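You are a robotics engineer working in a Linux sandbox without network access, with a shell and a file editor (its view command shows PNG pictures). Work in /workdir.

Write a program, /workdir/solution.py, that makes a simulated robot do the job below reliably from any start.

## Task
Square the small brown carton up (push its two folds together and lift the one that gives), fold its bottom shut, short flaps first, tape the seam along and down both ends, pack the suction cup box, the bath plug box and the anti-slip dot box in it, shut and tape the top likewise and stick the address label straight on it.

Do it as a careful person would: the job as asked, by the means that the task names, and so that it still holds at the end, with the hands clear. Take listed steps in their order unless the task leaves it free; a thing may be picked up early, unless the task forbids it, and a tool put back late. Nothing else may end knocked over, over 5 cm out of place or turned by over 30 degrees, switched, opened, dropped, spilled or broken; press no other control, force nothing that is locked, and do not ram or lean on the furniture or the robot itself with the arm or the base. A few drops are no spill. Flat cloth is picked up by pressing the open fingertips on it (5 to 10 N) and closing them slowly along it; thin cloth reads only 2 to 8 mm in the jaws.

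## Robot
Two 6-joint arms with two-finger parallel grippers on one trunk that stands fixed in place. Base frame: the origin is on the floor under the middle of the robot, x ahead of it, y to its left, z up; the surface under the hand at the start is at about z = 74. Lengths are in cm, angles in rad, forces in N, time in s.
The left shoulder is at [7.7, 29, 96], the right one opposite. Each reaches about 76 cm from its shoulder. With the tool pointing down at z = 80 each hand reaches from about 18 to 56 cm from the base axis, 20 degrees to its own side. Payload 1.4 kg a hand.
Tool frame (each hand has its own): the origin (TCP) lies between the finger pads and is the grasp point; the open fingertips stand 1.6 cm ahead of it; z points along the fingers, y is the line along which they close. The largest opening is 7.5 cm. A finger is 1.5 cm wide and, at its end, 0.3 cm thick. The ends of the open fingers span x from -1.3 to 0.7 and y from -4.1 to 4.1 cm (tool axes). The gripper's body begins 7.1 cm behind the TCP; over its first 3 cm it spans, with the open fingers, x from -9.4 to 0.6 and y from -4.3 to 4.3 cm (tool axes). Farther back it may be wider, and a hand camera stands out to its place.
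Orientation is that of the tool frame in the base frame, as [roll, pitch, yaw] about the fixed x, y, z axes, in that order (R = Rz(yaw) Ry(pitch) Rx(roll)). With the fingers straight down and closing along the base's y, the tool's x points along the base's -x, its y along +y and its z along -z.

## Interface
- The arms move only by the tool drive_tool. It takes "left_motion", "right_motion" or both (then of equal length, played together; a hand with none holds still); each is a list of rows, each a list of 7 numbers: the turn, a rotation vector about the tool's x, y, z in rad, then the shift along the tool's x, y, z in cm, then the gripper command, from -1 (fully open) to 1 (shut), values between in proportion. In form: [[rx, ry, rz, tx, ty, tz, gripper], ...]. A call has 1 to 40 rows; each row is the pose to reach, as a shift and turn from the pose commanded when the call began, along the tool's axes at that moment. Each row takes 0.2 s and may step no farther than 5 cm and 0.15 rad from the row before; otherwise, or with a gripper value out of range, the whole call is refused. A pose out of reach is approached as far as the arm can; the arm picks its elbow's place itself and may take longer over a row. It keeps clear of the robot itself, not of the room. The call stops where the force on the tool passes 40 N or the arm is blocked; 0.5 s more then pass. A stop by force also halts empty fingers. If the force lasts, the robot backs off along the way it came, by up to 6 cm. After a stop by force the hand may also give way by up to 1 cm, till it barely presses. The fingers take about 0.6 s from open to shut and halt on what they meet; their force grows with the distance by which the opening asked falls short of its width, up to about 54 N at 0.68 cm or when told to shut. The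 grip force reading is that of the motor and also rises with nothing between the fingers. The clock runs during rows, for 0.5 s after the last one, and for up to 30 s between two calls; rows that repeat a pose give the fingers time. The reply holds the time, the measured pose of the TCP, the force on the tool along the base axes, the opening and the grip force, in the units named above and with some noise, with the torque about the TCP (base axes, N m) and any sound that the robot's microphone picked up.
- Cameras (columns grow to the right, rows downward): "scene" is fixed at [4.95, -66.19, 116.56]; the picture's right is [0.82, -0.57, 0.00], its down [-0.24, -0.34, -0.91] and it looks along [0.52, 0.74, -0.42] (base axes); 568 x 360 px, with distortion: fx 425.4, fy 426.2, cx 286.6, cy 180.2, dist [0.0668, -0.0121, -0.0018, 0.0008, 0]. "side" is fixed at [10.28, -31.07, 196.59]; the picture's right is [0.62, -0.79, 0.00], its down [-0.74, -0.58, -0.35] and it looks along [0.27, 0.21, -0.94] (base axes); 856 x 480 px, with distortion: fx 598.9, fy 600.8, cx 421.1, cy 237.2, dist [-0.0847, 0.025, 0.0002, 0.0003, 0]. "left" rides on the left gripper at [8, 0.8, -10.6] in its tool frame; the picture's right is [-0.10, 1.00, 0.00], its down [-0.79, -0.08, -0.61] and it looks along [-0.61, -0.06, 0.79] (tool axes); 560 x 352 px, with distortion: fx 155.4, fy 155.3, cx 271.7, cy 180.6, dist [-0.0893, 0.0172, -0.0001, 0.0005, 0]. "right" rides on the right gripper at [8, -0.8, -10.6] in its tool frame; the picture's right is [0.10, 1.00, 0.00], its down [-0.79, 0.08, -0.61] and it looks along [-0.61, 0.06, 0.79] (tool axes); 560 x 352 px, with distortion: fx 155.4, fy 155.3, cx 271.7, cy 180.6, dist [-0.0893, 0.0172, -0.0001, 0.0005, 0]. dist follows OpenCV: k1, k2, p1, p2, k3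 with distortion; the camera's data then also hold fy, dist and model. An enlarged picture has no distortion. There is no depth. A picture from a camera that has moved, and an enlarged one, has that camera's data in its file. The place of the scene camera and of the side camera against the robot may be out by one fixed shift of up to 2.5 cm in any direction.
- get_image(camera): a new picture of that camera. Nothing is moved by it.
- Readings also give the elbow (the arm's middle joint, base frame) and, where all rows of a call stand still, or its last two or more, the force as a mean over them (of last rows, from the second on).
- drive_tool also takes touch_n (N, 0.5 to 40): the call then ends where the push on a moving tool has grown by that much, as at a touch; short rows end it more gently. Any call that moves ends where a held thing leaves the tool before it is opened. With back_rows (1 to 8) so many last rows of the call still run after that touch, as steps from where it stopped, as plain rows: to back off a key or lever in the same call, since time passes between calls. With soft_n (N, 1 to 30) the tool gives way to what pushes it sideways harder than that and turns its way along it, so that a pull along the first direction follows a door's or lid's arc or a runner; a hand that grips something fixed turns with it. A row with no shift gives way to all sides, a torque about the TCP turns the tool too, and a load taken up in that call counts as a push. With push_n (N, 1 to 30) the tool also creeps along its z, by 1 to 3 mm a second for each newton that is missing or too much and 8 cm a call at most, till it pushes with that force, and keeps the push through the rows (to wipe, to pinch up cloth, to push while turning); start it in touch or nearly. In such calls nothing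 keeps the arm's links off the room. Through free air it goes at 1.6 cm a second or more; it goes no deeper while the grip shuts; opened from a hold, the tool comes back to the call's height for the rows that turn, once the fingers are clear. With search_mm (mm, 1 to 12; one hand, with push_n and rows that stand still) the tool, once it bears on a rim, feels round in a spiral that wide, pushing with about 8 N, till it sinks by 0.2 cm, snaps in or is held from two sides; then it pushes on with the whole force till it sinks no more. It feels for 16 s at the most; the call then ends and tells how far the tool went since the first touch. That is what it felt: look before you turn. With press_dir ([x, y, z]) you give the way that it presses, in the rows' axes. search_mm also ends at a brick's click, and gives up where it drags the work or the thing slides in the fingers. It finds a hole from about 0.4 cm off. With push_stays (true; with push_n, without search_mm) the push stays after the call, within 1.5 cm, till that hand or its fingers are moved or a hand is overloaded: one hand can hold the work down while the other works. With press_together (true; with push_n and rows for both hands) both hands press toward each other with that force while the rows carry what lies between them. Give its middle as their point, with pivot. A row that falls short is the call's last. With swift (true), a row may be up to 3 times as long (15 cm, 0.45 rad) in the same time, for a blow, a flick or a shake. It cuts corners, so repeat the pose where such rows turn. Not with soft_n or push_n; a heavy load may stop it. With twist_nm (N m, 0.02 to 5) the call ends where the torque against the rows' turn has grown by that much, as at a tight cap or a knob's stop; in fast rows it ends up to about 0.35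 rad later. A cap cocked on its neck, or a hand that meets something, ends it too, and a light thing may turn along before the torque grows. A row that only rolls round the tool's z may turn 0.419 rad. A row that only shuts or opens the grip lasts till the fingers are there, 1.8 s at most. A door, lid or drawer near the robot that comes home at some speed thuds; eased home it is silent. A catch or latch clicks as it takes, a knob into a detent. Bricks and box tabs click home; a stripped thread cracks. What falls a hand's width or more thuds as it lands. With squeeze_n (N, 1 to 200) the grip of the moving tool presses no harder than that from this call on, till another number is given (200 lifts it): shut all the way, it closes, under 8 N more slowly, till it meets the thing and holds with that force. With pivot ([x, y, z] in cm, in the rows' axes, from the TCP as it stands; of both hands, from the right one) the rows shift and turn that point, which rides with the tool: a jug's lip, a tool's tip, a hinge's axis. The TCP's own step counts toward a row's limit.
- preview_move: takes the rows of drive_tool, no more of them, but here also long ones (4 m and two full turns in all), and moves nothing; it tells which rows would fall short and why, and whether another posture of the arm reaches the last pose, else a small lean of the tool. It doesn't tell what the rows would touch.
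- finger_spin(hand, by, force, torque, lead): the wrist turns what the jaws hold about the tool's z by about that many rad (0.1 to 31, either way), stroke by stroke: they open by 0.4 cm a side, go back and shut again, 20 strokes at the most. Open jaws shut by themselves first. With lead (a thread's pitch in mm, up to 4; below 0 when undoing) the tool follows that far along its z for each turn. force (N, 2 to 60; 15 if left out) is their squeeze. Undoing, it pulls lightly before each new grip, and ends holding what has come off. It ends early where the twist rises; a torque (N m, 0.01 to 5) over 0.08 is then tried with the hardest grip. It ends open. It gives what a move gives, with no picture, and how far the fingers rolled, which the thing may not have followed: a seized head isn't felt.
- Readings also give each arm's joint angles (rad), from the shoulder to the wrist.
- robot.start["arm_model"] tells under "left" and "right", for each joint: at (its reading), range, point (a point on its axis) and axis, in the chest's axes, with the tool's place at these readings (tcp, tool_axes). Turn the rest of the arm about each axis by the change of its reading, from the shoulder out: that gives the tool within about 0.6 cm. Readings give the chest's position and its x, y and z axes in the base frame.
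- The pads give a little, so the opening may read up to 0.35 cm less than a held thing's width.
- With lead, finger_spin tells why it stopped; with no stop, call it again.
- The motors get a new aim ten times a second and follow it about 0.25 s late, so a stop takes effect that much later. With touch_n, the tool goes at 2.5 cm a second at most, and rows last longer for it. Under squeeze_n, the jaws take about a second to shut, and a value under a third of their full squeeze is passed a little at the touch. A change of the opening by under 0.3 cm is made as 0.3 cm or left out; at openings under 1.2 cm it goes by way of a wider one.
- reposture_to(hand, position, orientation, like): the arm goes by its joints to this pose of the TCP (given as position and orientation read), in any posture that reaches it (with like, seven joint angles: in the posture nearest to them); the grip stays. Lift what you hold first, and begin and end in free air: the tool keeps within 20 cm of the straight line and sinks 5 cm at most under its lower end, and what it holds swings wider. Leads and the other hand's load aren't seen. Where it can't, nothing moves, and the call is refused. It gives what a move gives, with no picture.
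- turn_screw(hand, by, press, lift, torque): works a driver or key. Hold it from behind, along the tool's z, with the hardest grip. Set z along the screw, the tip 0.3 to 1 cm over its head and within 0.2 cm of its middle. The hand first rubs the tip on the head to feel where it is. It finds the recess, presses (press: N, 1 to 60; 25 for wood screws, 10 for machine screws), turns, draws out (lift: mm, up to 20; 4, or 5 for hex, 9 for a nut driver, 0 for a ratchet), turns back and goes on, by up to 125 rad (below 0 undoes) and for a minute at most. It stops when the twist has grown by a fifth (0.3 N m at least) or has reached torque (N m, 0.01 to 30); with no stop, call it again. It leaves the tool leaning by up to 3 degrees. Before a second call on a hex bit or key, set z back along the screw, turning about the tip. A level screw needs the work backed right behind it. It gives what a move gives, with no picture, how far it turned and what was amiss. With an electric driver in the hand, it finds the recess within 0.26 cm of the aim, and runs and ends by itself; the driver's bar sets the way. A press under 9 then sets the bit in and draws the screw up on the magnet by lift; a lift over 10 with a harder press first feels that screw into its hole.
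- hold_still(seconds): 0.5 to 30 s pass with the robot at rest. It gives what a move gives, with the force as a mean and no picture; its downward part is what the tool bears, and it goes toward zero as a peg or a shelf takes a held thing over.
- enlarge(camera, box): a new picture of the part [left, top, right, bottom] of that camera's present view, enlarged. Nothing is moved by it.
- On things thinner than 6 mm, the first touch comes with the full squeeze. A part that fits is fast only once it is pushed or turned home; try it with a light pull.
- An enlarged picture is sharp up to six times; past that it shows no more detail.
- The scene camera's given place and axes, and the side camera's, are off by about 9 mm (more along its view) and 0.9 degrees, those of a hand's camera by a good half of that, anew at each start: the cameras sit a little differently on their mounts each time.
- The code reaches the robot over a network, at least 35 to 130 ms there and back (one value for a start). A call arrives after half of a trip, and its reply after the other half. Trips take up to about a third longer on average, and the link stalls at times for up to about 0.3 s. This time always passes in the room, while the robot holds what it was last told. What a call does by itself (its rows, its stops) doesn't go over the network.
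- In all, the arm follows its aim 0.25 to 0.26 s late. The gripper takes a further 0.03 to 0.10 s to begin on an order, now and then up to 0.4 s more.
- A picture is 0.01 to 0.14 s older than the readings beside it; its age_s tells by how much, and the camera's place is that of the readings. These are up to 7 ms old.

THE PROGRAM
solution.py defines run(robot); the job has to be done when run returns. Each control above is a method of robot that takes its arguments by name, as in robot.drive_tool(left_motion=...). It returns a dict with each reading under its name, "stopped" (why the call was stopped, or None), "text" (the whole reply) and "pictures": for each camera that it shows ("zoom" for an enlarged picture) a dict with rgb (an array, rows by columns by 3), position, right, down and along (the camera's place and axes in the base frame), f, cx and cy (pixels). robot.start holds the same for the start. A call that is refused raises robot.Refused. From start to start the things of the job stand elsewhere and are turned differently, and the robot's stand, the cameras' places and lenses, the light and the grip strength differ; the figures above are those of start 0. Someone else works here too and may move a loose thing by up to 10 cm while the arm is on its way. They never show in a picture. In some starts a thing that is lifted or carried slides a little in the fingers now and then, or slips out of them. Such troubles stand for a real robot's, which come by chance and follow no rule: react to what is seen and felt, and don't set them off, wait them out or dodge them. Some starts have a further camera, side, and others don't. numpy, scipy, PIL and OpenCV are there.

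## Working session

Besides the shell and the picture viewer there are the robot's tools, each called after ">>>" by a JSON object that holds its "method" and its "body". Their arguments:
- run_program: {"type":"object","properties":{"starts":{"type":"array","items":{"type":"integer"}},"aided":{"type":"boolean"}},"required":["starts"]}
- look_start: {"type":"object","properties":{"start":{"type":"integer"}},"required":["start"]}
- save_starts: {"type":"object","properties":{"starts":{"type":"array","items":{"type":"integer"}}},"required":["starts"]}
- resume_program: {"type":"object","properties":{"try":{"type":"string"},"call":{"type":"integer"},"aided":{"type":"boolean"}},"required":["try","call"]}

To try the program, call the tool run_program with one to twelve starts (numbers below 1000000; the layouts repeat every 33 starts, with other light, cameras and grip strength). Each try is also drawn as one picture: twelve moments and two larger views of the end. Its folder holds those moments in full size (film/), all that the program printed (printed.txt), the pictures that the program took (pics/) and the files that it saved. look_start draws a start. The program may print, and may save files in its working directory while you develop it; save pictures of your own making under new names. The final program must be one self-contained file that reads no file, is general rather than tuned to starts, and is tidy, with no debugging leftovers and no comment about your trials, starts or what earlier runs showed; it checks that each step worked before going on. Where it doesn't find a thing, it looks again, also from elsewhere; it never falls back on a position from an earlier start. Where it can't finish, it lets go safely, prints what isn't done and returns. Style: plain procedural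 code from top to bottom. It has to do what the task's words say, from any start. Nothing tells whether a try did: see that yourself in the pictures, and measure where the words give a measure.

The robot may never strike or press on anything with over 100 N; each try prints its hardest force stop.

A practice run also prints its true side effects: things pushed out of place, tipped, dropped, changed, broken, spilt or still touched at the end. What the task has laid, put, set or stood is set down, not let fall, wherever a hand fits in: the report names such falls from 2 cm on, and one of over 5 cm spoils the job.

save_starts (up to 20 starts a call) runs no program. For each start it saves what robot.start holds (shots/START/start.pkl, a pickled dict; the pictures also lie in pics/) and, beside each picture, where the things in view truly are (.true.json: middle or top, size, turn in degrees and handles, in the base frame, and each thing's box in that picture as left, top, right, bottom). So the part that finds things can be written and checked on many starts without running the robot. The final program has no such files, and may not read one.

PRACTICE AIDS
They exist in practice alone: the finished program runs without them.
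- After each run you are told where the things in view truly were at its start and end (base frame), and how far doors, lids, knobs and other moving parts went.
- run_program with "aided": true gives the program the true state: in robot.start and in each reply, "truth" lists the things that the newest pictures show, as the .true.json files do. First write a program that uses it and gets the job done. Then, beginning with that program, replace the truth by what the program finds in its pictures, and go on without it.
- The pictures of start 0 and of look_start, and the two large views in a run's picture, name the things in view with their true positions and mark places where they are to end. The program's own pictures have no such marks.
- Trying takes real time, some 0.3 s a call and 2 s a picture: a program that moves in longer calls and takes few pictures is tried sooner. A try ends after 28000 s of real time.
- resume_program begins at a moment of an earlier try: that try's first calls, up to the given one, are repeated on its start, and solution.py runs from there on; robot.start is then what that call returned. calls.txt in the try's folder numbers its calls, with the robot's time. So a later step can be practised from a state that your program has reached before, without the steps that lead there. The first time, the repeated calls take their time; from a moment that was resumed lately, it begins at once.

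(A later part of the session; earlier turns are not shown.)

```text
truly, at the end (base frame, cm): small brown carton middle [40.3, -16.7, 74.2], turned -86.0 degrees; suction cup box middle [42.6, 2.9, 75.8], turned -48.0 degrees; small brown carton inside top [35.8, -17.1, 81.8], turned -86.0 degrees; bath plug box middle [57.1, 3.9, 75.5], turned 120.0 degrees; anti-slip dot box middle [56.2, 16.9, 75.3], turned 134.0 degrees; address label middle [66.2, 3.2, 81.5], turned -96.0 degrees; small brown carton back wall middle [41.4, -31.7, 75.1], turned to 178.0 degrees (shut 90.0, open 0.0); small brown carton back top flap middle [50.2, -31.0, 75.1], turned to 0.0 degrees (shut 90.0, open 0.0); small brown carton right wall middle [41.7, -35.2, 74.4], turned to 2.0 degrees (shut 90.0, open 0.0); small brown carton back bottom flap middle [32.5, -32.3, 75.1], turned to 0.0 degrees (shut 90.0, open 0.0); small brown carton right bottom flap middle [33.2, -35.8, 74.4], turned to -0.0 degrees (shut 90.0, open 0.0); small brown carton front top flap middle [49.1, -16.1, 74.2], turned to 0.0 degrees (shut 90.0, open 0.0); small brown carton left wall middle [40.0, -13.2, 74.8], turned to 2.0 degrees (shut 90.0, open 0.0); small brown carton front bottom flap middle [31.4, -17.4, 74.2], turned to 0.0 degrees (shut 90.0, open 0.0); small brown carton left top flap middle [48.5, -12.6, 74.8], turned to 0.0 degrees (shut 90.0, open 0.0); small brown carton left bottom flap middle [31.5, -13.9, 74.8], turned to 0.0 degrees (shut 90.0, open 0.0)
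truly, parts that move: small brown carton front bottom flap turns from 90 (shut) to 0 (open) degrees: 0 at the start, 0 to 0 on the way, 0 at the end; small brown carton left bottom flap turns from 90 (shut) to 0 (open) degrees: 0 at the start, 0 to 0 on the way, 0 at the end; small brown carton back bottom flap turns from 90 (shut) to 0 (open) degrees: 0 at the start, 0 to 0 on the way, 0 at the end; small brown carton left wall turns from 90 (shut) to 0 (open) degrees: 2 at the start, 2 to 2 on the way, 2 at the end; small brown carton back wall turns from 90 (shut) to 0 (open) degrees: 178 at the start, 178 to 178 on the way, 178 at the end; small brown carton right bottom flap turns from 90 (shut) to 0 (open) degrees: -0 at the start, -0 to -0 on the way, -0 at the end; small brown carton right wall turns from 90 (shut) to 0 (open) degrees: 2 at the start, 2 to 2 on the way, 2 at the end; small brown carton front top flap turns from 90 (shut) to 0 (open) degrees: 0 at the start, 0 to 0 on the way, 0 at the end

start 49: the program ran to its end; ended at 25 s after 20 calls; force stops 0; side effects: none; picture: runs/058_start49/film.png
truly, at the start (base frame, cm): suction cup box middle [52.0, 37.4, 75.8], turned -10.0 degrees; small brown carton inside top [34.2, 2.2, 81.8], turned -97.0 degrees; bath plug box middle [32.7, 20.8, 75.5], turned -149.0 degrees; anti-slip dot box middle [40.9, 46.9, 75.3], turned 173.0 degrees; address label middle [56.3, 23.4, 81.5], turned -72.0 degrees; small brown carton front bottom flap middle [29.8, 2.8, 74.2], turned to 0.0 degrees (shut 90.0, open 0.0); small brown carton left bottom flap middle [30.6, 6.2, 74.8], turned to 0.0 degrees (shut 90.0, open 0.0); small brown carton back bottom flap middle [28.0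, -12.1, 75.1], turned to 0.0 degrees (shut 90.0, open 0.0); small brown carton left wall middle [39.0, 5.2, 74.8], turned to 2.0 degrees (shut 90.0, open 0.0); small brown carton back wall middle [36.8, -13.2, 75.1], turned to 178.0 degrees (shut 90.0, open 0.0); small brown carton right bottom flap middle [28.0, -15.7, 74.4], turned to -0.0 degrees (shut 90.0, open 0.0); small brown carton right wall middle [36.4, -16.7, 74.4], turned to 2.0 degrees (shut 90.0, open 0.0); small brown carton left top flap middle [47.4, 4.2, 74.8], turned to 0.0 degrees (shut 90.0, open 0.0); small brown carton front top flap middle [47.4, 0.7, 74.2], turned to 0.0 degrees (shut 90.0, open 0.0); small brown carton back top flap middle [45.6, -14.2, 75.1], turned to 0.0 degrees (shut 90.0, open 0.0); small brown carton right top flap middle [44.8, -17.7, 74.4], turned to -0.0 degrees (shut 90.0, open 0.0)
truly, at the end (base frame, cm): small brown carton middle [38.6, 1.7, 74.2], turned -97.0 degrees; suction cup box middle [52.0, 37.4, 75.8], turned -10.0 degrees; small brown carton inside top [34.2, 2.2, 81.8], turned -97.0 degrees; bath plug box middle [32.7, 20.8, 75.5], turned -149.0 degrees; anti-slip dot box middle [40.9, 46.9, 75.3], turned 173.0 degrees; address label middle [56.3, 23.4, 81.5], turned -72.0 degrees; small brown carton left wall middle [39.0, 5.2, 74.8], turned to 2.0 degrees (shut 90.0, open 0.0); small brown carton right wall middle [36.4, -16.7, 74.4], turned to 2.0 degrees (shut 90.0, open 0.0); small brown carton back top flap middle [45.6, -14.2, 75.1], turned to 0.0 degrees (shut 90.0, open 0.0); small brown carton left top flap middle [47.4, 4.2, 74.8], turned to 0.0 degrees (shut 90.0, open 0.0); small brown carton back wall middle [36.8, -13.2, 75.1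], turned to 178.0 degrees (shut 90.0, open 0.0); small brown carton left bottom flap middle [30.6, 6.2, 74.8], turned to 0.0 degrees (shut 90.0, open 0.0); blue tape gun middle [53.6, -38.1, 76.9], turned 0.0 degrees; small brown carton front top flap middle [47.4, 0.7, 74.2], turned to 0.0 degrees (shut 90.0, open 0.0); label feeder middle [59.5, 24.4, 77.7], turned -72.0 degrees; small brown carton right bottom flap middle [28.0, -15.7, 74.4], turned to -0.0 degrees (shut 90.0, open 0.0)
truly, parts that move: small brown carton front bottom flap turns from 90 (shut) to 0 (open) degrees: 0 at the start, 0 to 0 on the way, 0 at the end; small brown carton left bottom flap turns from 90 (shut) to 0 (open) degrees: 0 at the start, 0 to 0 on the way, 0 at the end; small brown carton back bottom flap turns from 90 (shut) to 0 (open) degrees: 0 at the start, 0 to 0 on the way, 0 at the end; small brown carton left wall turns from 90 (shut) to 0 (open) degrees: 2 at the start, 2 to 2 on the way, 2 at the end; small brown carton back wall turns from 90 (shut) to 0 (open) degrees: 178 at the start, 178 to 178 on the way, 178 at the end; small brown carton right bottom flap turns from 90 (shut) to 0 (open) degrees: -0 at the start, -0 to -0 on the way, -0 at the end; small brown carton right wall turns from 90 (shut) to 0 (open) degrees: 2 at the start, 2 to 2 on the way, 2 at the end; small brown carton left top flap turns from 90 (shut) to 0 (open) degrees: 0 at the start, 0 to 0 on the way, 0 at the end

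start 59: the program ran to its end; ended at 24 s after 20 calls; force stops 0; side effects: none; picture: runs/058_start59/film.png
truly, at the start (base frame, cm): small brown carton middle [38.5, -15.1, 74.2], turned -96.0 degrees; suction cup box middle [36.8, 4.7, 75.8], turned 44.0 degrees; small brown carton inside top [34.1, -14.6, 81.8], turned -96.0 degrees; bath plug box middle [48.9, -0.2, 75.5], turned 3.0 degrees; anti-slip dot box middle [40.3, 21.4, 75.3], turned -129.0 degrees; address label middle [50.3, 17.5, 81.5], turned -94.0 degrees; small brown carton front bottom flap middle [29.7, -14.2, 74.2], turned to 0.0 degrees (shut 90.0, open 0.0); small brown carton left bottom flap middle [30.4, -10.7, 74.8], turned to 0.0 degrees (shut 90.0, open 0.0); small brown carton back bottom flap middle [28.0, -29.1, 75.1], turned to 0.0 degrees (shut 90.0, open 0.0); small brown carton left wall middle [38.9, -11.6, 74.8], turned to 2.0 degrees (shut 90.0, open 0.0); label feeder middle [53.6, 17.3, 77.7], turned -94.0 degrees; small brown carton back wall middle [36.9, -30.0, 75.1], turned to 178.0 degrees (shut 90.0, open 0.0); small brown carton right bottom flap middle [28.0, -32.6, 74.4], turned to -0.0 degrees (shut 90.0, open 0.0); small brown carton right wall middle [36.5, -33.5, 74.4], turned to 2.0 degrees (shut 90.0, open 0.0); small brown carton left top flap middle [47.3, -12.5, 74.8], turned to 0.0 degrees (shut 90.0, open 0.0); small brown carton front top flap middle [47.3, -16.1, 74.2], turned to 0.0 degrees (shut 90.0, open 0.0)
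truly, at the end (base frame, cm): suction cup box middle [36.8, 4.7, 75.8], turned 44.0 degrees; small brown carton inside top [34.1, -14.6, 81.8], turned -96.0 degrees; bath plug box middle [48.9, -0.2, 75.5], turned 3.0 degrees; anti-slip dot box middle [40.3, 21.4, 75.3], turned -129.0 degrees; address label middle [50.3, 17.5, 81.5], turned -94.0 degrees; small brown carton back wall middle [36.9, -30.0, 75.1], turned to 178.0 degrees (shut 90.0, open 0.0); small brown carton back top flap middle [45.7, -31.0, 75.1], turned to 0.0 degrees (shut 90.0, open 0.0); small brown carton right wall middle [36.5, -33.5, 74.4], turned to 2.0 degrees (shut 90.0, open 0.0); label feeder middle [53.6, 17.3, 77.7], turned -94.0 degrees; small brown carton right top flap middle [44.9, -34.4, 74.4], turned to -0.0 degrees (shut 90.0, open 0.0); small brown carton back bottom flap middle [28.0, -29.1, 75.1], turned to 0.0 degrees (shut 90.0, open 0.0); small brown carton front top flap middle [47.3, -16.1, 74.2], turned to 0.0 degrees (shut 90.0, open 0.0); small brown carton right bottom flap middle [28.0, -32.6, 74.4], turned to -0.0 degrees (shut 90.0, open 0.0); small brown carton left wall middle [38.9, -11.6, 74.8], turned to 2.0 degrees (shut 90.0, open 0.0); small brown carton left top flap middle [47.3, -12.5, 74.8], turned to 0.0 degrees (shut 90.0, open 0.0); small brown carton front bottom flap middle [29.7, -14.2, 74.2], turned to 0.0 degrees (shut 90.0, open 0.0)
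truly, parts that move: small brown carton front bottom flap turns from 90 (shut) to 0 (open) degrees: 0 at the start, 0 to 0 on the way, 0 at the end; small brown carton left bottom flap turns from 90 (shut) to 0 (open) degrees: 0 at the start, 0 to 0 on the way, 0 at the end; small brown carton back bottom flap turns from 90 (shut) to 0 (open) degrees: 0 at the start, 0 to 0 on the way, 0 at the end; small brown carton left wall turns from 90 (shut) to 0 (open) degrees: 2 at the start, 2 to 2 on the way, 2 at the end; small brown carton back wall turns from 90 (shut) to 0 (open) degrees: 178 at the start, 178 to 178 on the way, 178 at the end; small brown carton right bottom flap turns from 90 (shut) to 0 (open) degrees: -0 at the start, -0 to -0 on the way, -0 at the end; small brown carton right wall turns from 90 (shut) to 0 (open) degrees: 2 at the start, 2 to 2 on the way, 2 at the end; small brown carton left top flap turns from 90 (shut) to 0 (open) degrees: 0 at the start, 0 to 0 on the way, 0 at the end

start 34: the program ran to its end; ended at 24 s after 20 calls; force stops 0; side effects: none; picture: runs/058_start34/film.png
truly, at the start (base frame, cm): small brown carton middle [43.0, 16.0, 74.2], turned -50.0 degrees; suction cup box middle [36.8, 41.9, 75.8], turned -62.0 degrees; small brown carton inside top [39.5, 13.2, 81.8], turned -50.0 degrees; bath plug box middle [23.5, 46.1, 75.5], turned 48.0 degrees; anti-slip dot box middle [26.0, 30.5, 75.3], turned -86.0 degrees; address label middle [49.9, 45.3, 81.5], turned -48.0 degrees; small brown carton left bottom flap middle [34.2, 13.3, 74.8], turned to 0.0 degrees (shut 90.0, open 0.0); small brown carton front bottom flap middle [36.1, 10.3, 74.2], turned to 0.0 degrees (shut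 90.0, open 0.0); small brown carton back bottom flap middle [45.7, -1.2, 75.1], turned to 0.0 degrees (shut 90.0, open 0.0); small brown carton left wall middle [40.7, 18.7, 74.8], turned to 2.0 degrees (shut 90.0, open 0.0); small brown carton right bottom flap middle [48.3, -3.6, 74.4], turned to -0.0 degrees (shut 90.0, open 0.0); small brown carton back wall middle [52.6, 4.5, 75.1], turned to 178.0 degrees (shut 90.0, open 0.0); small brown carton right wall middle [54.8, 1.8, 74.4], turned to 2.0 degrees (shut 90.0, open 0.0); label feeder middle [52.3, 47.5, 77.7], turned -48.0 degrees; spare tape roll middle [31.8, 66.9, 76.4], turned -139.0 degrees; small brown carton left top flap middle [47.3, 24.2, 74.8], turned to 0.0 degrees (shut 90.0, open 0.0)
truly, at the end (base frame, cm): suction cup box middle [36.8, 41.9, 75.8], turned -62.0 degrees; small brown carton inside top [39.5, 13.2, 81.8], turned -50.0 degrees; bath plug box middle [23.5, 46.1, 75.5], turned 48.0 degrees; anti-slip dot box middle [26.0, 30.5, 75.3], turned -86.0 degrees; address label middle [49.9, 45.3, 81.5], turned -48.0 degrees; small brown carton left wall middle [40.7, 18.7, 74.8], turned to 2.0 degrees (shut 90.0, open 0.0); small brown carton left bottom flap middle [34.2, 13.3, 74.8], turned to 0.0 degrees (shut 90.0, open 0.0); small brown carton front bottom flap middle [36.1, 10.3, 74.2], turned to 0.0 degrees (shut 90.0, open 0.0); small brown carton left top flap middle [47.3, 24.2, 74.8], turned to 0.0 degrees (shut 90.0, open 0.0); small brown carton front top flap middle [49.8, 21.7, 74.2], turned to 0.0 degrees (shut 90.0, open 0.0); small brown carton back wall middle [52.6, 4.5, 75.1], turned to 178.0 degrees (shut 90.0, open 0.0); small brown carton back bottom flap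 middle [45.7, -1.2, 75.1], turned to 0.0 degrees (shut 90.0, open 0.0); small brown carton back top flap middle [59.4, 10.2, 75.1], turned to 0.0 degrees (shut 90.0, open 0.0); small brown carton right wall middle [54.8, 1.8, 74.4], turned to 2.0 degrees (shut 90.0, open 0.0); small brown carton right bottom flap middle [48.3, -3.6, 74.4], turned to -0.0 degrees (shut 90.0, open 0.0); small brown carton right top flap middle [61.3, 7.2, 74.4], turned to -0.0 degrees (shut 90.0, open 0.0)
truly, parts that move: small brown carton left bottom flap turns from 90 (shut) to 0 (open) degrees: 0 at the start, 0 to 0 on the way, 0 at the end; small brown carton front bottom flap turns from 90 (shut) to 0 (open) degrees: 0 at the start, 0 to 0 on the way, 0 at the end; small brown carton back bottom flap turns from 90 (shut) to 0 (open) degrees: 0 at the start, 0 to 0 on the way, 0 at the end; small brown carton left wall turns from 90 (shut) to 0 (open) degrees: 2 at the start, 2 to 2 on the way, 2 at the end; small brown carton right bottom flap turns from 90 (shut) to 0 (open) degrees: -0 at the start, -0 to -0 on the way, -0 at the end; small brown carton back wall turns from 90 (shut) to 0 (open) degrees: 178 at the start, 178 to 178 on the way, 178 at the end; small brown carton right wall turns from 90 (shut) to 0 (open) degrees: 2 at the start, 2 to 2 on the way, 2 at the end; small brown carton left top flap turns from 90 (shut) to 0 (open) degrees: 0 at the start, 0 to 0 on the way, 0 at the end

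start 44: the program ran to its end; ended at 10 s after 11 calls; force stops 0; side effects: none; picture: runs/058_start44/film.png
truly, at the start (base frame, cm): suction cup box middle [46.7, 2.6, 75.8], turned -143.0 degrees; small brown carton inside top [36.2, -15.4, 81.8], turned -151.0 degrees; bath plug box middle [57.1, -7.0, 75.5], turned -61.0 degrees; anti-slip dot box middle [60.4, 8.6, 75.3], turned 169.0 degrees; address label middle [64.3, -14.4, 81.5], turned -137.0 degrees; small brown carton back wall middle [25.2, -26.5, 75.1], turned to 178.0 degrees (shut 90.0, open 0.0); small brown carton left wall middle [41.4, -17.7, 74.8], turned to 2.0 degrees (shut 90.0, open 0.0); small brown carton back bottom flap middle [20.9, -18.8, 75.1], turned to 0.0 degrees (shut 90.0, open 0.0); small brown carton front bottom flap middle [34.1, -11.6, 74.2], turned to 0.0 degrees (shut 90.0, open 0.0); small brown carton back top flap middle [29.5, -34.3, 75.1], turned to 0.0 degrees (shut 90.0, open 0.0); small brown carton left bottom flap middle [37.3, -10.2, 74.8], turned to 0.0 degrees (shut 90.0, open 0.0); small brown carton front top flap middle [42.6, -27.1, 74.2], turned to 0.0 degrees (shut 90.0, open 0.0); small brown carton left top flap middle [45.5, -25.1, 74.8], turned to 0.0 degrees (shut 90.0, open 0.0); small brown carton right bottom flap middle [18.0, -20.8, 74.4], turned to -0.0 degrees (shut 90.0, open 0.0); leaflet middle [50.9, -46.9, 87.3], turned -136.0 degrees; label feeder middle [66.6, -16.8, 77.7], turned -137.0 degrees
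truly, at the end (base frame, cm): suction cup box middle [46.7, 2.6, 75.8], turned -143.0 degrees; small brown carton inside top [36.2, -15.4, 81.8], turned -151.0 degrees; bath plug box middle [57.1, -7.0, 75.5], turned -61.0 degrees; anti-slip dot box middle [60.4, 8.6, 75.3], turned 169.0 degrees; address label middle [64.3, -14.4, 81.5], turned -137.0 degrees; leaflet middle [50.9, -46.9, 87.3], turned -136.0 degrees; door lever middle [55.4, 44.2, 102.1], turned to -0.0 degrees (shut 0.0, open 40.0); small brown carton front top flap middle [42.6, -27.1, 74.2], turned to 0.0 degrees (shut 90.0, open 0.0); small brown carton back top flap middle [29.5, -34.3, 75.1], turned to 0.0 degrees (shut 90.0, open 0.0); small brown carton left top flap middle [45.5, -25.1, 74.8], turned to 0.0 degrees (shut 90.0, open 0.0); small brown carton back wall middle [25.2, -26.5, 75.1], turned to 178.0 degrees (shut 90.0, open 0.0); small brown carton left wall middle [41.4, -17.7, 74.8], turned to 2.0 degrees (shut 90.0, open 0.0); small brown carton left bottom flap middle [37.3, -10.2, 74.8], turned to 0.0 degrees (shut 90.0, open 0.0); small brown carton front bottom flap middle [34.1, -11.6, 74.2], turned to 0.0 degrees (shut 90.0, open 0.0); small brown carton back bottom flap middle [20.9, -18.8, 75.1], turned to 0.0 degrees (shut 90.0, open 0.0); label feeder middle [66.6, -16.8, 77.7], turned -137.0 degrees
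truly, parts that move: small brown carton back wall turns from 90 (shut) to 0 (open) degrees: 178 at the start, 178 to 178 on the way, 178 at the end; small brown carton left wall turns from 90 (shut) to 0 (open) degrees: 2 at the start, 2 to 2 on the way, 2 at the end; small brown carton back bottom flap turns from 90 (shut) to 0 (open) degrees: 0 at the start, 0 to 0 on the way, 0 at the end; small brown carton front bottom flap turns from 90 (shut) to 0 (open) degrees: 0 at the start, 0 to 0 on the way, 0 at the end; small brown carton back top flap turns from 90 (shut) to 0 (open) degrees: 0 at the start, 0 to 0 on the way, 0 at the end; small brown carton left bottom flap turns from 90 (shut) to 0 (open) degrees: 0 at the start, 0 to 0 on the way, 0 at the end; small brown carton front top flap turns from 90 (shut) to 0 (open) degrees: 0 at the start, 0 to 0 on the way, 0 at the end; small brown carton left top flap turns from 90 (shut) to 0 (open) degrees: 0 at the start, 0 to 0 on the way, 0 at the end
```

```bash
cd /workdir; for d in $(ls -d runs/* | tail -10); do echo $d $(cat $d/log.txt | cut -c1-200); done
```

```text
runs/058_start33 real time 33 s, calls 20, sim 23 s
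runs/058_start34 real time 32 s, calls 20, sim 24 s
runs/058_start36 real time 28 s, calls 20, sim 23 s
runs/058_start40 real time 31 s, calls 20, sim 23 s
runs/058_start42 real time 35 s, calls 20, sim 24 s
runs/058_start44 #1 drive_tool head pan, tilt: [-0.218, 1.005] #6 drive_tool head pan, tilt: [-0.218, 1.005] #9 drive_tool head pan, tilt: [-0.218, 1.005] real time 17 s, calls 11, sim 9 s
runs/058_start45 real time 37 s, calls 20, sim 24 s
runs/058_start47 real time 37 s, calls 20, sim 22 s
runs/058_start49 real time 37 s, calls 20, sim 25 s
runs/058_start59 real time 31 s, calls 20, sim 23 s
```

```bash
cd /workdir && ls && wc -l src/*.py dev.py && cat src/00_base.py
```

```text
a.py
b.py
calib.py
dev.py
dry.py
dump.py
exp
fitk.py
k1.py
k10.py
k11.py
k12.py
k13.py
k14.py
k15.py
k16.py
k17.py
k18.py
k19.py
k2.py
k20.py
k21.py
k22.py
k23.py
k3.py
k4.py
k5.py
k6.py
k7.py
k8.py
k9.py
lab.py
m.py
old
pics
r.py
runs
shots
solution.py
src
start0
top.py
v
vis.py
  315 src/00_base.py
  109 src/10_carton.py
  170 src/20_clear.py
  213 src/30_sight.py
  155 src/40_fold.py
  143 src/50_turn.py
  146 src/60_tape.py
  107 src/65_pack.py
   86 src/70_label.py
  188 dev.py
 1632 total
"""Erect, tape, pack, shut and label a small carton with two arms."""
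import math
import re
from itertools import product

import cv2
import numpy as np
from scipy.optimize import least_squares
from scipy.spatial.transform import Rotation

HANDS = ("left", "right")
OPEN, SHUT = -1.0, 1.0
UP = np.array([0.0, 0.0, 1.0])
S = {}  # all that is known about the robot and the room in this run


class Failed(Exception):
    """A step could not be done."""


# ---------------------------------------------------------------- geometry

def vec(*values):
    return np.array(values, float)


def unit(v):
    v = np.asarray(v, float)
    return v / np.linalg.norm(v)


def cross(a, b):
    return np.array([a[1] * b[2] - a[2] * b[1], a[2] * b[0] - a[0] * b[2], a[0] * b[1] - a[1] * b[0]])


def wrap(angle, period=360.0):
    return (angle + period / 2) % period - period / 2


def turn(axis, degrees):
    """Rotation matrix about an axis."""
    return cv2.Rodrigues(unit(axis) * math.radians(degrees))[0]


def rotvec(R):
    return Rotation.from_matrix(R).as_rotvec()


def frame(R=None, p=(0, 0, 0)):
    T = np.eye(4)
    if R is not None:
        T[:3, :3] = R
    T[:3, 3] = p
    return T


def inv(T):
    return frame(T[:3, :3].T, -T[:3, :3].T @ T[:3, 3])


def at(T, points):
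    return np.asarray(points, float) @ T[:3, :3].T + T[:3, 3]


def shifted(T, by):
    return frame(T[:3, :3], T[:3, 3] + by)


def turned(T, point, axis, degrees):
    R = turn(axis, degrees)
    return frame(R @ T[:3, :3], point + R @ (T[:3, 3] - point))


def blend(A, B, t):
    R = A[:3, :3] @ cv2.Rodrigues(rotvec(A[:3, :3].T @ B[:3, :3]) * t)[0]
    return frame(R, A[:3, 3] + t * (B[:3, 3] - A[:3, 3]))


def apart(A, B):
    """Distance in cm and angle in rad between two poses."""
    c = (np.trace(A[:3, :3].T @ B[:3, :3]) - 1) / 2
    return np.linalg.norm(A[:3, 3] - B[:3, 3]), math.acos(min(1.0, max(-1.0, c)))


def tool(point, z, x, local=(0, 0, 0)):
    """Tool pose with the fingers along z, its x axis toward x and the tool's point `local` at `point`."""
    z = unit(z)
    x = unit(np.asarray(x, float) - z * (z @ np.asarray(x, float)))
    R = np.column_stack([x, cross(z, x), z])
    return frame(R, np.asarray(point, float) - R @ np.asarray(local, float))


# ---------------------------------------------------------------- the arms

ARM_BASE = {"left": vec(6, 30, 96), "right": vec(6, -30, 96)}
UPPER_ARM, FOREARM, WRIST_LINK, TILT_MOTOR = 26.4, 25.23, 7.4, 9.5
WRIST = vec(-4.4, 0, -16.63)
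TIP = vec(0, 0, 1.6)
AS_READ = np.zeros(9)
STIFFNESS = vec(76, 76, 80, 12.5, 10.3, 10)  # N m a rad
JOINT_PLAY = np.radians([0.22, 0.7, 0.7, 0.6, 0.5, 0.45])  # by so much a joint trails its command
JOINT_LOW = vec(-2.55, -1.536, 0.035, -1.536, -1.536, -2.059)
JOINT_HIGH = vec(2.55, 2.059, 3.054, 1.536, 1.536, 2.059)


def joints(hand, T, skew=None):
    """Joint readings (heading, shoulder, elbow, pitch, side tilt, roll) for a tool pose, or None.

    An arm's skew is what its joints truly stand at beyond their readings, and the shift of its base."""
    skew = S["skew"][hand] if skew is None else skew
    w = T[:3, :3] @ WRIST + T[:3, 3] - ARM_BASE[hand] - skew[6:]
    heading = math.atan2(w[1], w[0])
    out = vec(math.cos(heading), math.sin(heading), 0)
    side = vec(-out[1], out[0], 0)
    z = T[:3, 2]
    tilt = math.asin(min(1.0, max(-1.0, z @ side)))
    slope = math.atan2(z[2], z @ out)
    r = w @ out - 2.0 - WRIST_LINK * math.cos(slope)
    h = w[2] - WRIST_LINK * math.sin(slope)
    d = math.hypot(r, h)
    c = (d * d - UPPER_ARM ** 2 - FOREARM ** 2) / (2 * UPPER_ARM * FOREARM)
    if abs(c) > 1:
        return None
    bend = math.acos(c)
    rise = math.atan2(h, r) + math.atan2(FOREARM * math.sin(bend), UPPER_ARM + FOREARM * math.cos(bend))
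    shoulder = math.pi / 2 - rise
    elbow = 1.811 - shoulder - (rise - bend)
    pitch = wrap(math.pi / 2 - shoulder - elbow - slope, 2 * math.pi)
    x0 = out * math.sin(slope) - UP * math.cos(slope)
    roll = math.atan2(T[:3, 0] @ cross(z, x0), T[:3, 0] @ x0)
    return vec(heading, shoulder, elbow, pitch, tilt, roll) - skew[:6]


def reached(hand, T):
    q = joints(hand, T)
    if q is None:
        raise Failed("a pose is out of the %s arm's reach" % hand)
    return q


def arm_chain(hand, q, skew=None):
    """Tool pose and the points shoulder, elbow, pitch joint, wrist and end of the tilt motor for joint readings."""
    skew = S["skew"][hand] if skew is None else skew
    q = q + skew[:6]
    out = vec(math.cos(q[0]), math.sin(q[0]), 0)
    side = vec(-out[1], out[0], 0)
    slopes = (math.pi / 2 - q[1], 1.811 - q[1] - q[2], math.pi / 2 - q[1] - q[2] - q[3])
    points = [ARM_BASE[hand] + skew[6:] + 2.0 * out]
    for length, slope in zip((UPPER_ARM, FOREARM, WRIST_LINK), slopes):
        d = out * math.cos(slope) + UP * math.sin(slope)
        points.append(points[-1] + length * d)
    z = d * math.cos(q[4]) + side * math.sin(q[4])
    x0 = out * math.sin(slope) - UP * math.cos(slope)
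    return tool(points[-1], z, x0 * math.cos(q[5]) + cross(z, x0) * math.sin(q[5]), WRIST), points + [points[-1] - TILT_MOTOR * x0]


def slack(hand, T):
    """How far, in rad, the arm stays from its limits at a tool pose; negative when out of reach."""
    q = joints(hand, T)
    if q is None:
        return -1.0
    return float(min((q - JOINT_LOW).min(), (JOINT_HIGH - q).min(), q[2] - 0.45, 2.9 - q[2]))


def bearing(hand, T, force, point=TIP, torque=(0, 0, 0)):
    """The pose to command so that the soft arm stands at T while its `point` pushes with `force` (N)."""
    q = reached(hand, T)
    load = np.zeros(6)
    for i in range(6):
        U = arm_chain(hand, q + 1e-4 * np.eye(6)[i])[0]
        spin = U[:3, :3] @ T[:3, :3].T
        load[i] = (at(U, point) - at(T, point)) @ force / 1e-2 + vec(spin[2, 1], spin[0, 2], spin[1, 0]) @ torque / 1e-4
    return arm_chain(hand, np.clip(q + load / STIFFNESS, JOINT_LOW + 0.01, JOINT_HIGH - 0.01))[0]


def note(reply):
    """Keep the readings of a reply."""
    for hand in HANDS:
        if hand + "_position" in reply:
            R = Rotation.from_euler("xyz", reply[hand + "_orientation"]).as_matrix()
            S["read"][hand] = frame(R, reply[hand + "_position"])
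            q = joints(hand, S["read"][hand], AS_READ)
            S["pose"][hand] = S["read"][hand] if q is None else arm_chain(hand, q)[0]
            S["force"][hand] = np.array(reply[hand + "_ft_force"], float)
            S["gap"][hand] = float(reply[hand + "_finger_gap"])
    return reply


def skew_for(hand, offsets, shift):
    """The skew for joint offsets in degrees; with no further shift the readings hold in the middle of the arm's work."""
    work = tool((38, ARM_BASE[hand][1] * 2 / 3, 80), -UP, (-1, 0, 0))
    skew = np.r_[np.radians(offsets), 0, 0, 0]
    skew[6:] = work[:3, 3] - arm_chain(hand, joints(hand, work, AS_READ), skew)[0][:3, 3] + shift
    return skew


def set_skew(hand, skew):
    for kept in (S["pose"], S["aim"]):
        kept[hand] = arm_chain(hand, reached(hand, kept[hand]), skew)[0]
    S["skew"][hand] = skew


def gap_command(cm):
    return 1.0 - 2.0 * min(max(cm, 0.0), 7.5) / 7.5


def line(A, B, cm=2.5, rad=0.11, least=1):
    """Poses from A (left out) to B in even steps."""
    d, a = apart(A, B)
    n = max(least, math.ceil(d / cm - 1e-6), math.ceil(a / rad - 1e-6))
    return [blend(A, B, (i + 1) / n) for i in range(n)]


def through(start, poses, cm=2.5, rad=0.11):
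    path = []
    for T in poses:
        path += line(path[-1] if path else start, T, cm, rad)
    return path


def ahead_of_friction(hand, path):
    """The poses to command for a path: each joint is led by as much as its friction makes it trail."""
    sent, last = [], joints(hand, S["aim"][hand])
    for T in path:
        q = joints(hand, T)
        if q is not None and last is not None:
            S["lead"][hand] = np.clip(S["lead"][hand] + 4 * (q - last) / JOINT_PLAY, -1, 1)
            T = arm_chain(hand, np.clip(q + S["lead"][hand] * S["play"][hand], JOINT_LOW + 0.005, JOINT_HIGH - 0.005), AS_READ)[0]
        sent.append(T)
        last = q
    return sent


def drive(robot, paths, grips=None, **options):
    """Play lists of tool poses, one a row, given in the base frame for one hand or both."""
    S["grip"].update(grips or {})
    count = max(len(p) for p in paths.values())
    rows = {hand: [S["sent"][hand]] for hand in paths}
    for poses in zip(*[ahead_of_friction(hand, path + path[-1:] * (count - len(path))) for hand, path in paths.items()]):
        parts = max(len(line(rows[hand][-1], T, 4.9, 0.148)) for hand, T in zip(paths, poses))
        for hand, T in zip(paths, poses):
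            rows[hand] += line(rows[hand][-1], T, 4.9, 0.148, parts)
    first = 1
    while first < len(rows[hand]):
        motions = {}
        for hand in paths:
            steps = [inv(S["sent"][hand]) @ T for T in rows[hand][first:first + 40]]
            motions[hand + "_motion"] = [[float(v) for v in (*rotvec(D[:3, :3]), *D[:3, 3], S["grip"][hand])] for D in steps]
        reply = note(robot.drive_tool(**motions, **options))
        cut_short = reply["stopped"] or "out of reach" in reply["text"]
        for hand in paths:
            S["aim"][hand] = S["pose"][hand].copy() if cut_short else paths[hand][-1]
            S["sent"][hand] = S["read"][hand].copy() if cut_short else rows[hand][:first + 40][-1]
            S["lead"][hand] *= not cut_short
        slipped = re.search(r"row (\d+) \((\w+) hand\): the held thing left", reply["text"])
        if slipped and slipped[2] not in S["load"]:
            first = min(first + int(slipped[1]), len(rows[hand]) - 1)
            parts = max(len(line(S["sent"][hand], rows[hand][first], 2.0, 0.1)) for hand in paths)
            rows = {hand: [None] + line(S["sent"][hand], rows[hand][first], 2.0, 0.1, parts) + rows[hand][first + 1:] for hand in paths}
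            first = 1
        elif cut_short:
            break
        else:
            first += 40
    return reply


def move(robot, hand, *poses, cm=2.5, rad=0.11, grip=None, **options):
    path = through(S["aim"][hand], poses, cm, rad)
    return drive(robot, {hand: path}, None if grip is None else {hand: grip}, **options)


def move_both(robot, left, right, cm=2.5, rad=0.11, **options):
    """Take both hands through their lists of poses in step."""
    paths = {hand: [S["aim"][hand]] for hand in HANDS}
    for goals in zip(left, right):
        count = max(len(line(paths[hand][-1], T, cm, rad)) for hand, T in zip(HANDS, goals))
        for hand, T in zip(HANDS, goals):
            paths[hand] += line(paths[hand][-1], T, cm, rad, count)
    return drive(robot, {hand: path[1:] for hand, path in paths.items()}, **options)


def settle(robot, hand, T, within=0.2):
    """Bring a hand to a pose nearby, and make up for what its readings say it falls short."""
    aim = T
    for _ in range(3):
        move(robot, hand, aim, cm=1.5)
        miss = T[:3, 3] - S["pose"][hand][:3, 3]
        if np.abs(miss).max() < within:
            break
        aim = shifted(aim, np.clip(0.7 * miss, -0.5, 0.5))


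def set_grip(robot, hand, value, rows=3, **options):
    return drive(robot, {hand: [S["aim"][hand]] * rows}, {hand: value}, **options)


def joint_path(hand, A, B, cm=4.0, rad=0.14):
    """Poses from A to B along a straight line in joint space."""
    a, b = reached(hand, A), reached(hand, B)
    n = 1
    while True:
        path = [arm_chain(hand, a + (b - a) * (i + 1) / n)[0] for i in range(n)]
        steps = np.array([apart(P, Q) for P, Q in zip([A] + path, path)])
        worst = max(steps[:, 0].max() / cm, steps[:, 1].max() / rad)
        if worst <= 1:
            return path
        n = max(n + 1, int(n * worst))


def begin(robot):
    S.clear()
    S.update(read={}, pose={}, force={}, gap={}, load={}, things={}, grip=dict.fromkeys(HANDS, OPEN), skew=dict.fromkeys(HANDS, AS_READ))
    note(robot.start)
    S.update(aim=dict(S["pose"]), sent=dict(S["read"]), lead={hand: np.zeros(6) for hand in HANDS}, play=dict.fromkeys(HANDS, JOINT_PLAY))
```

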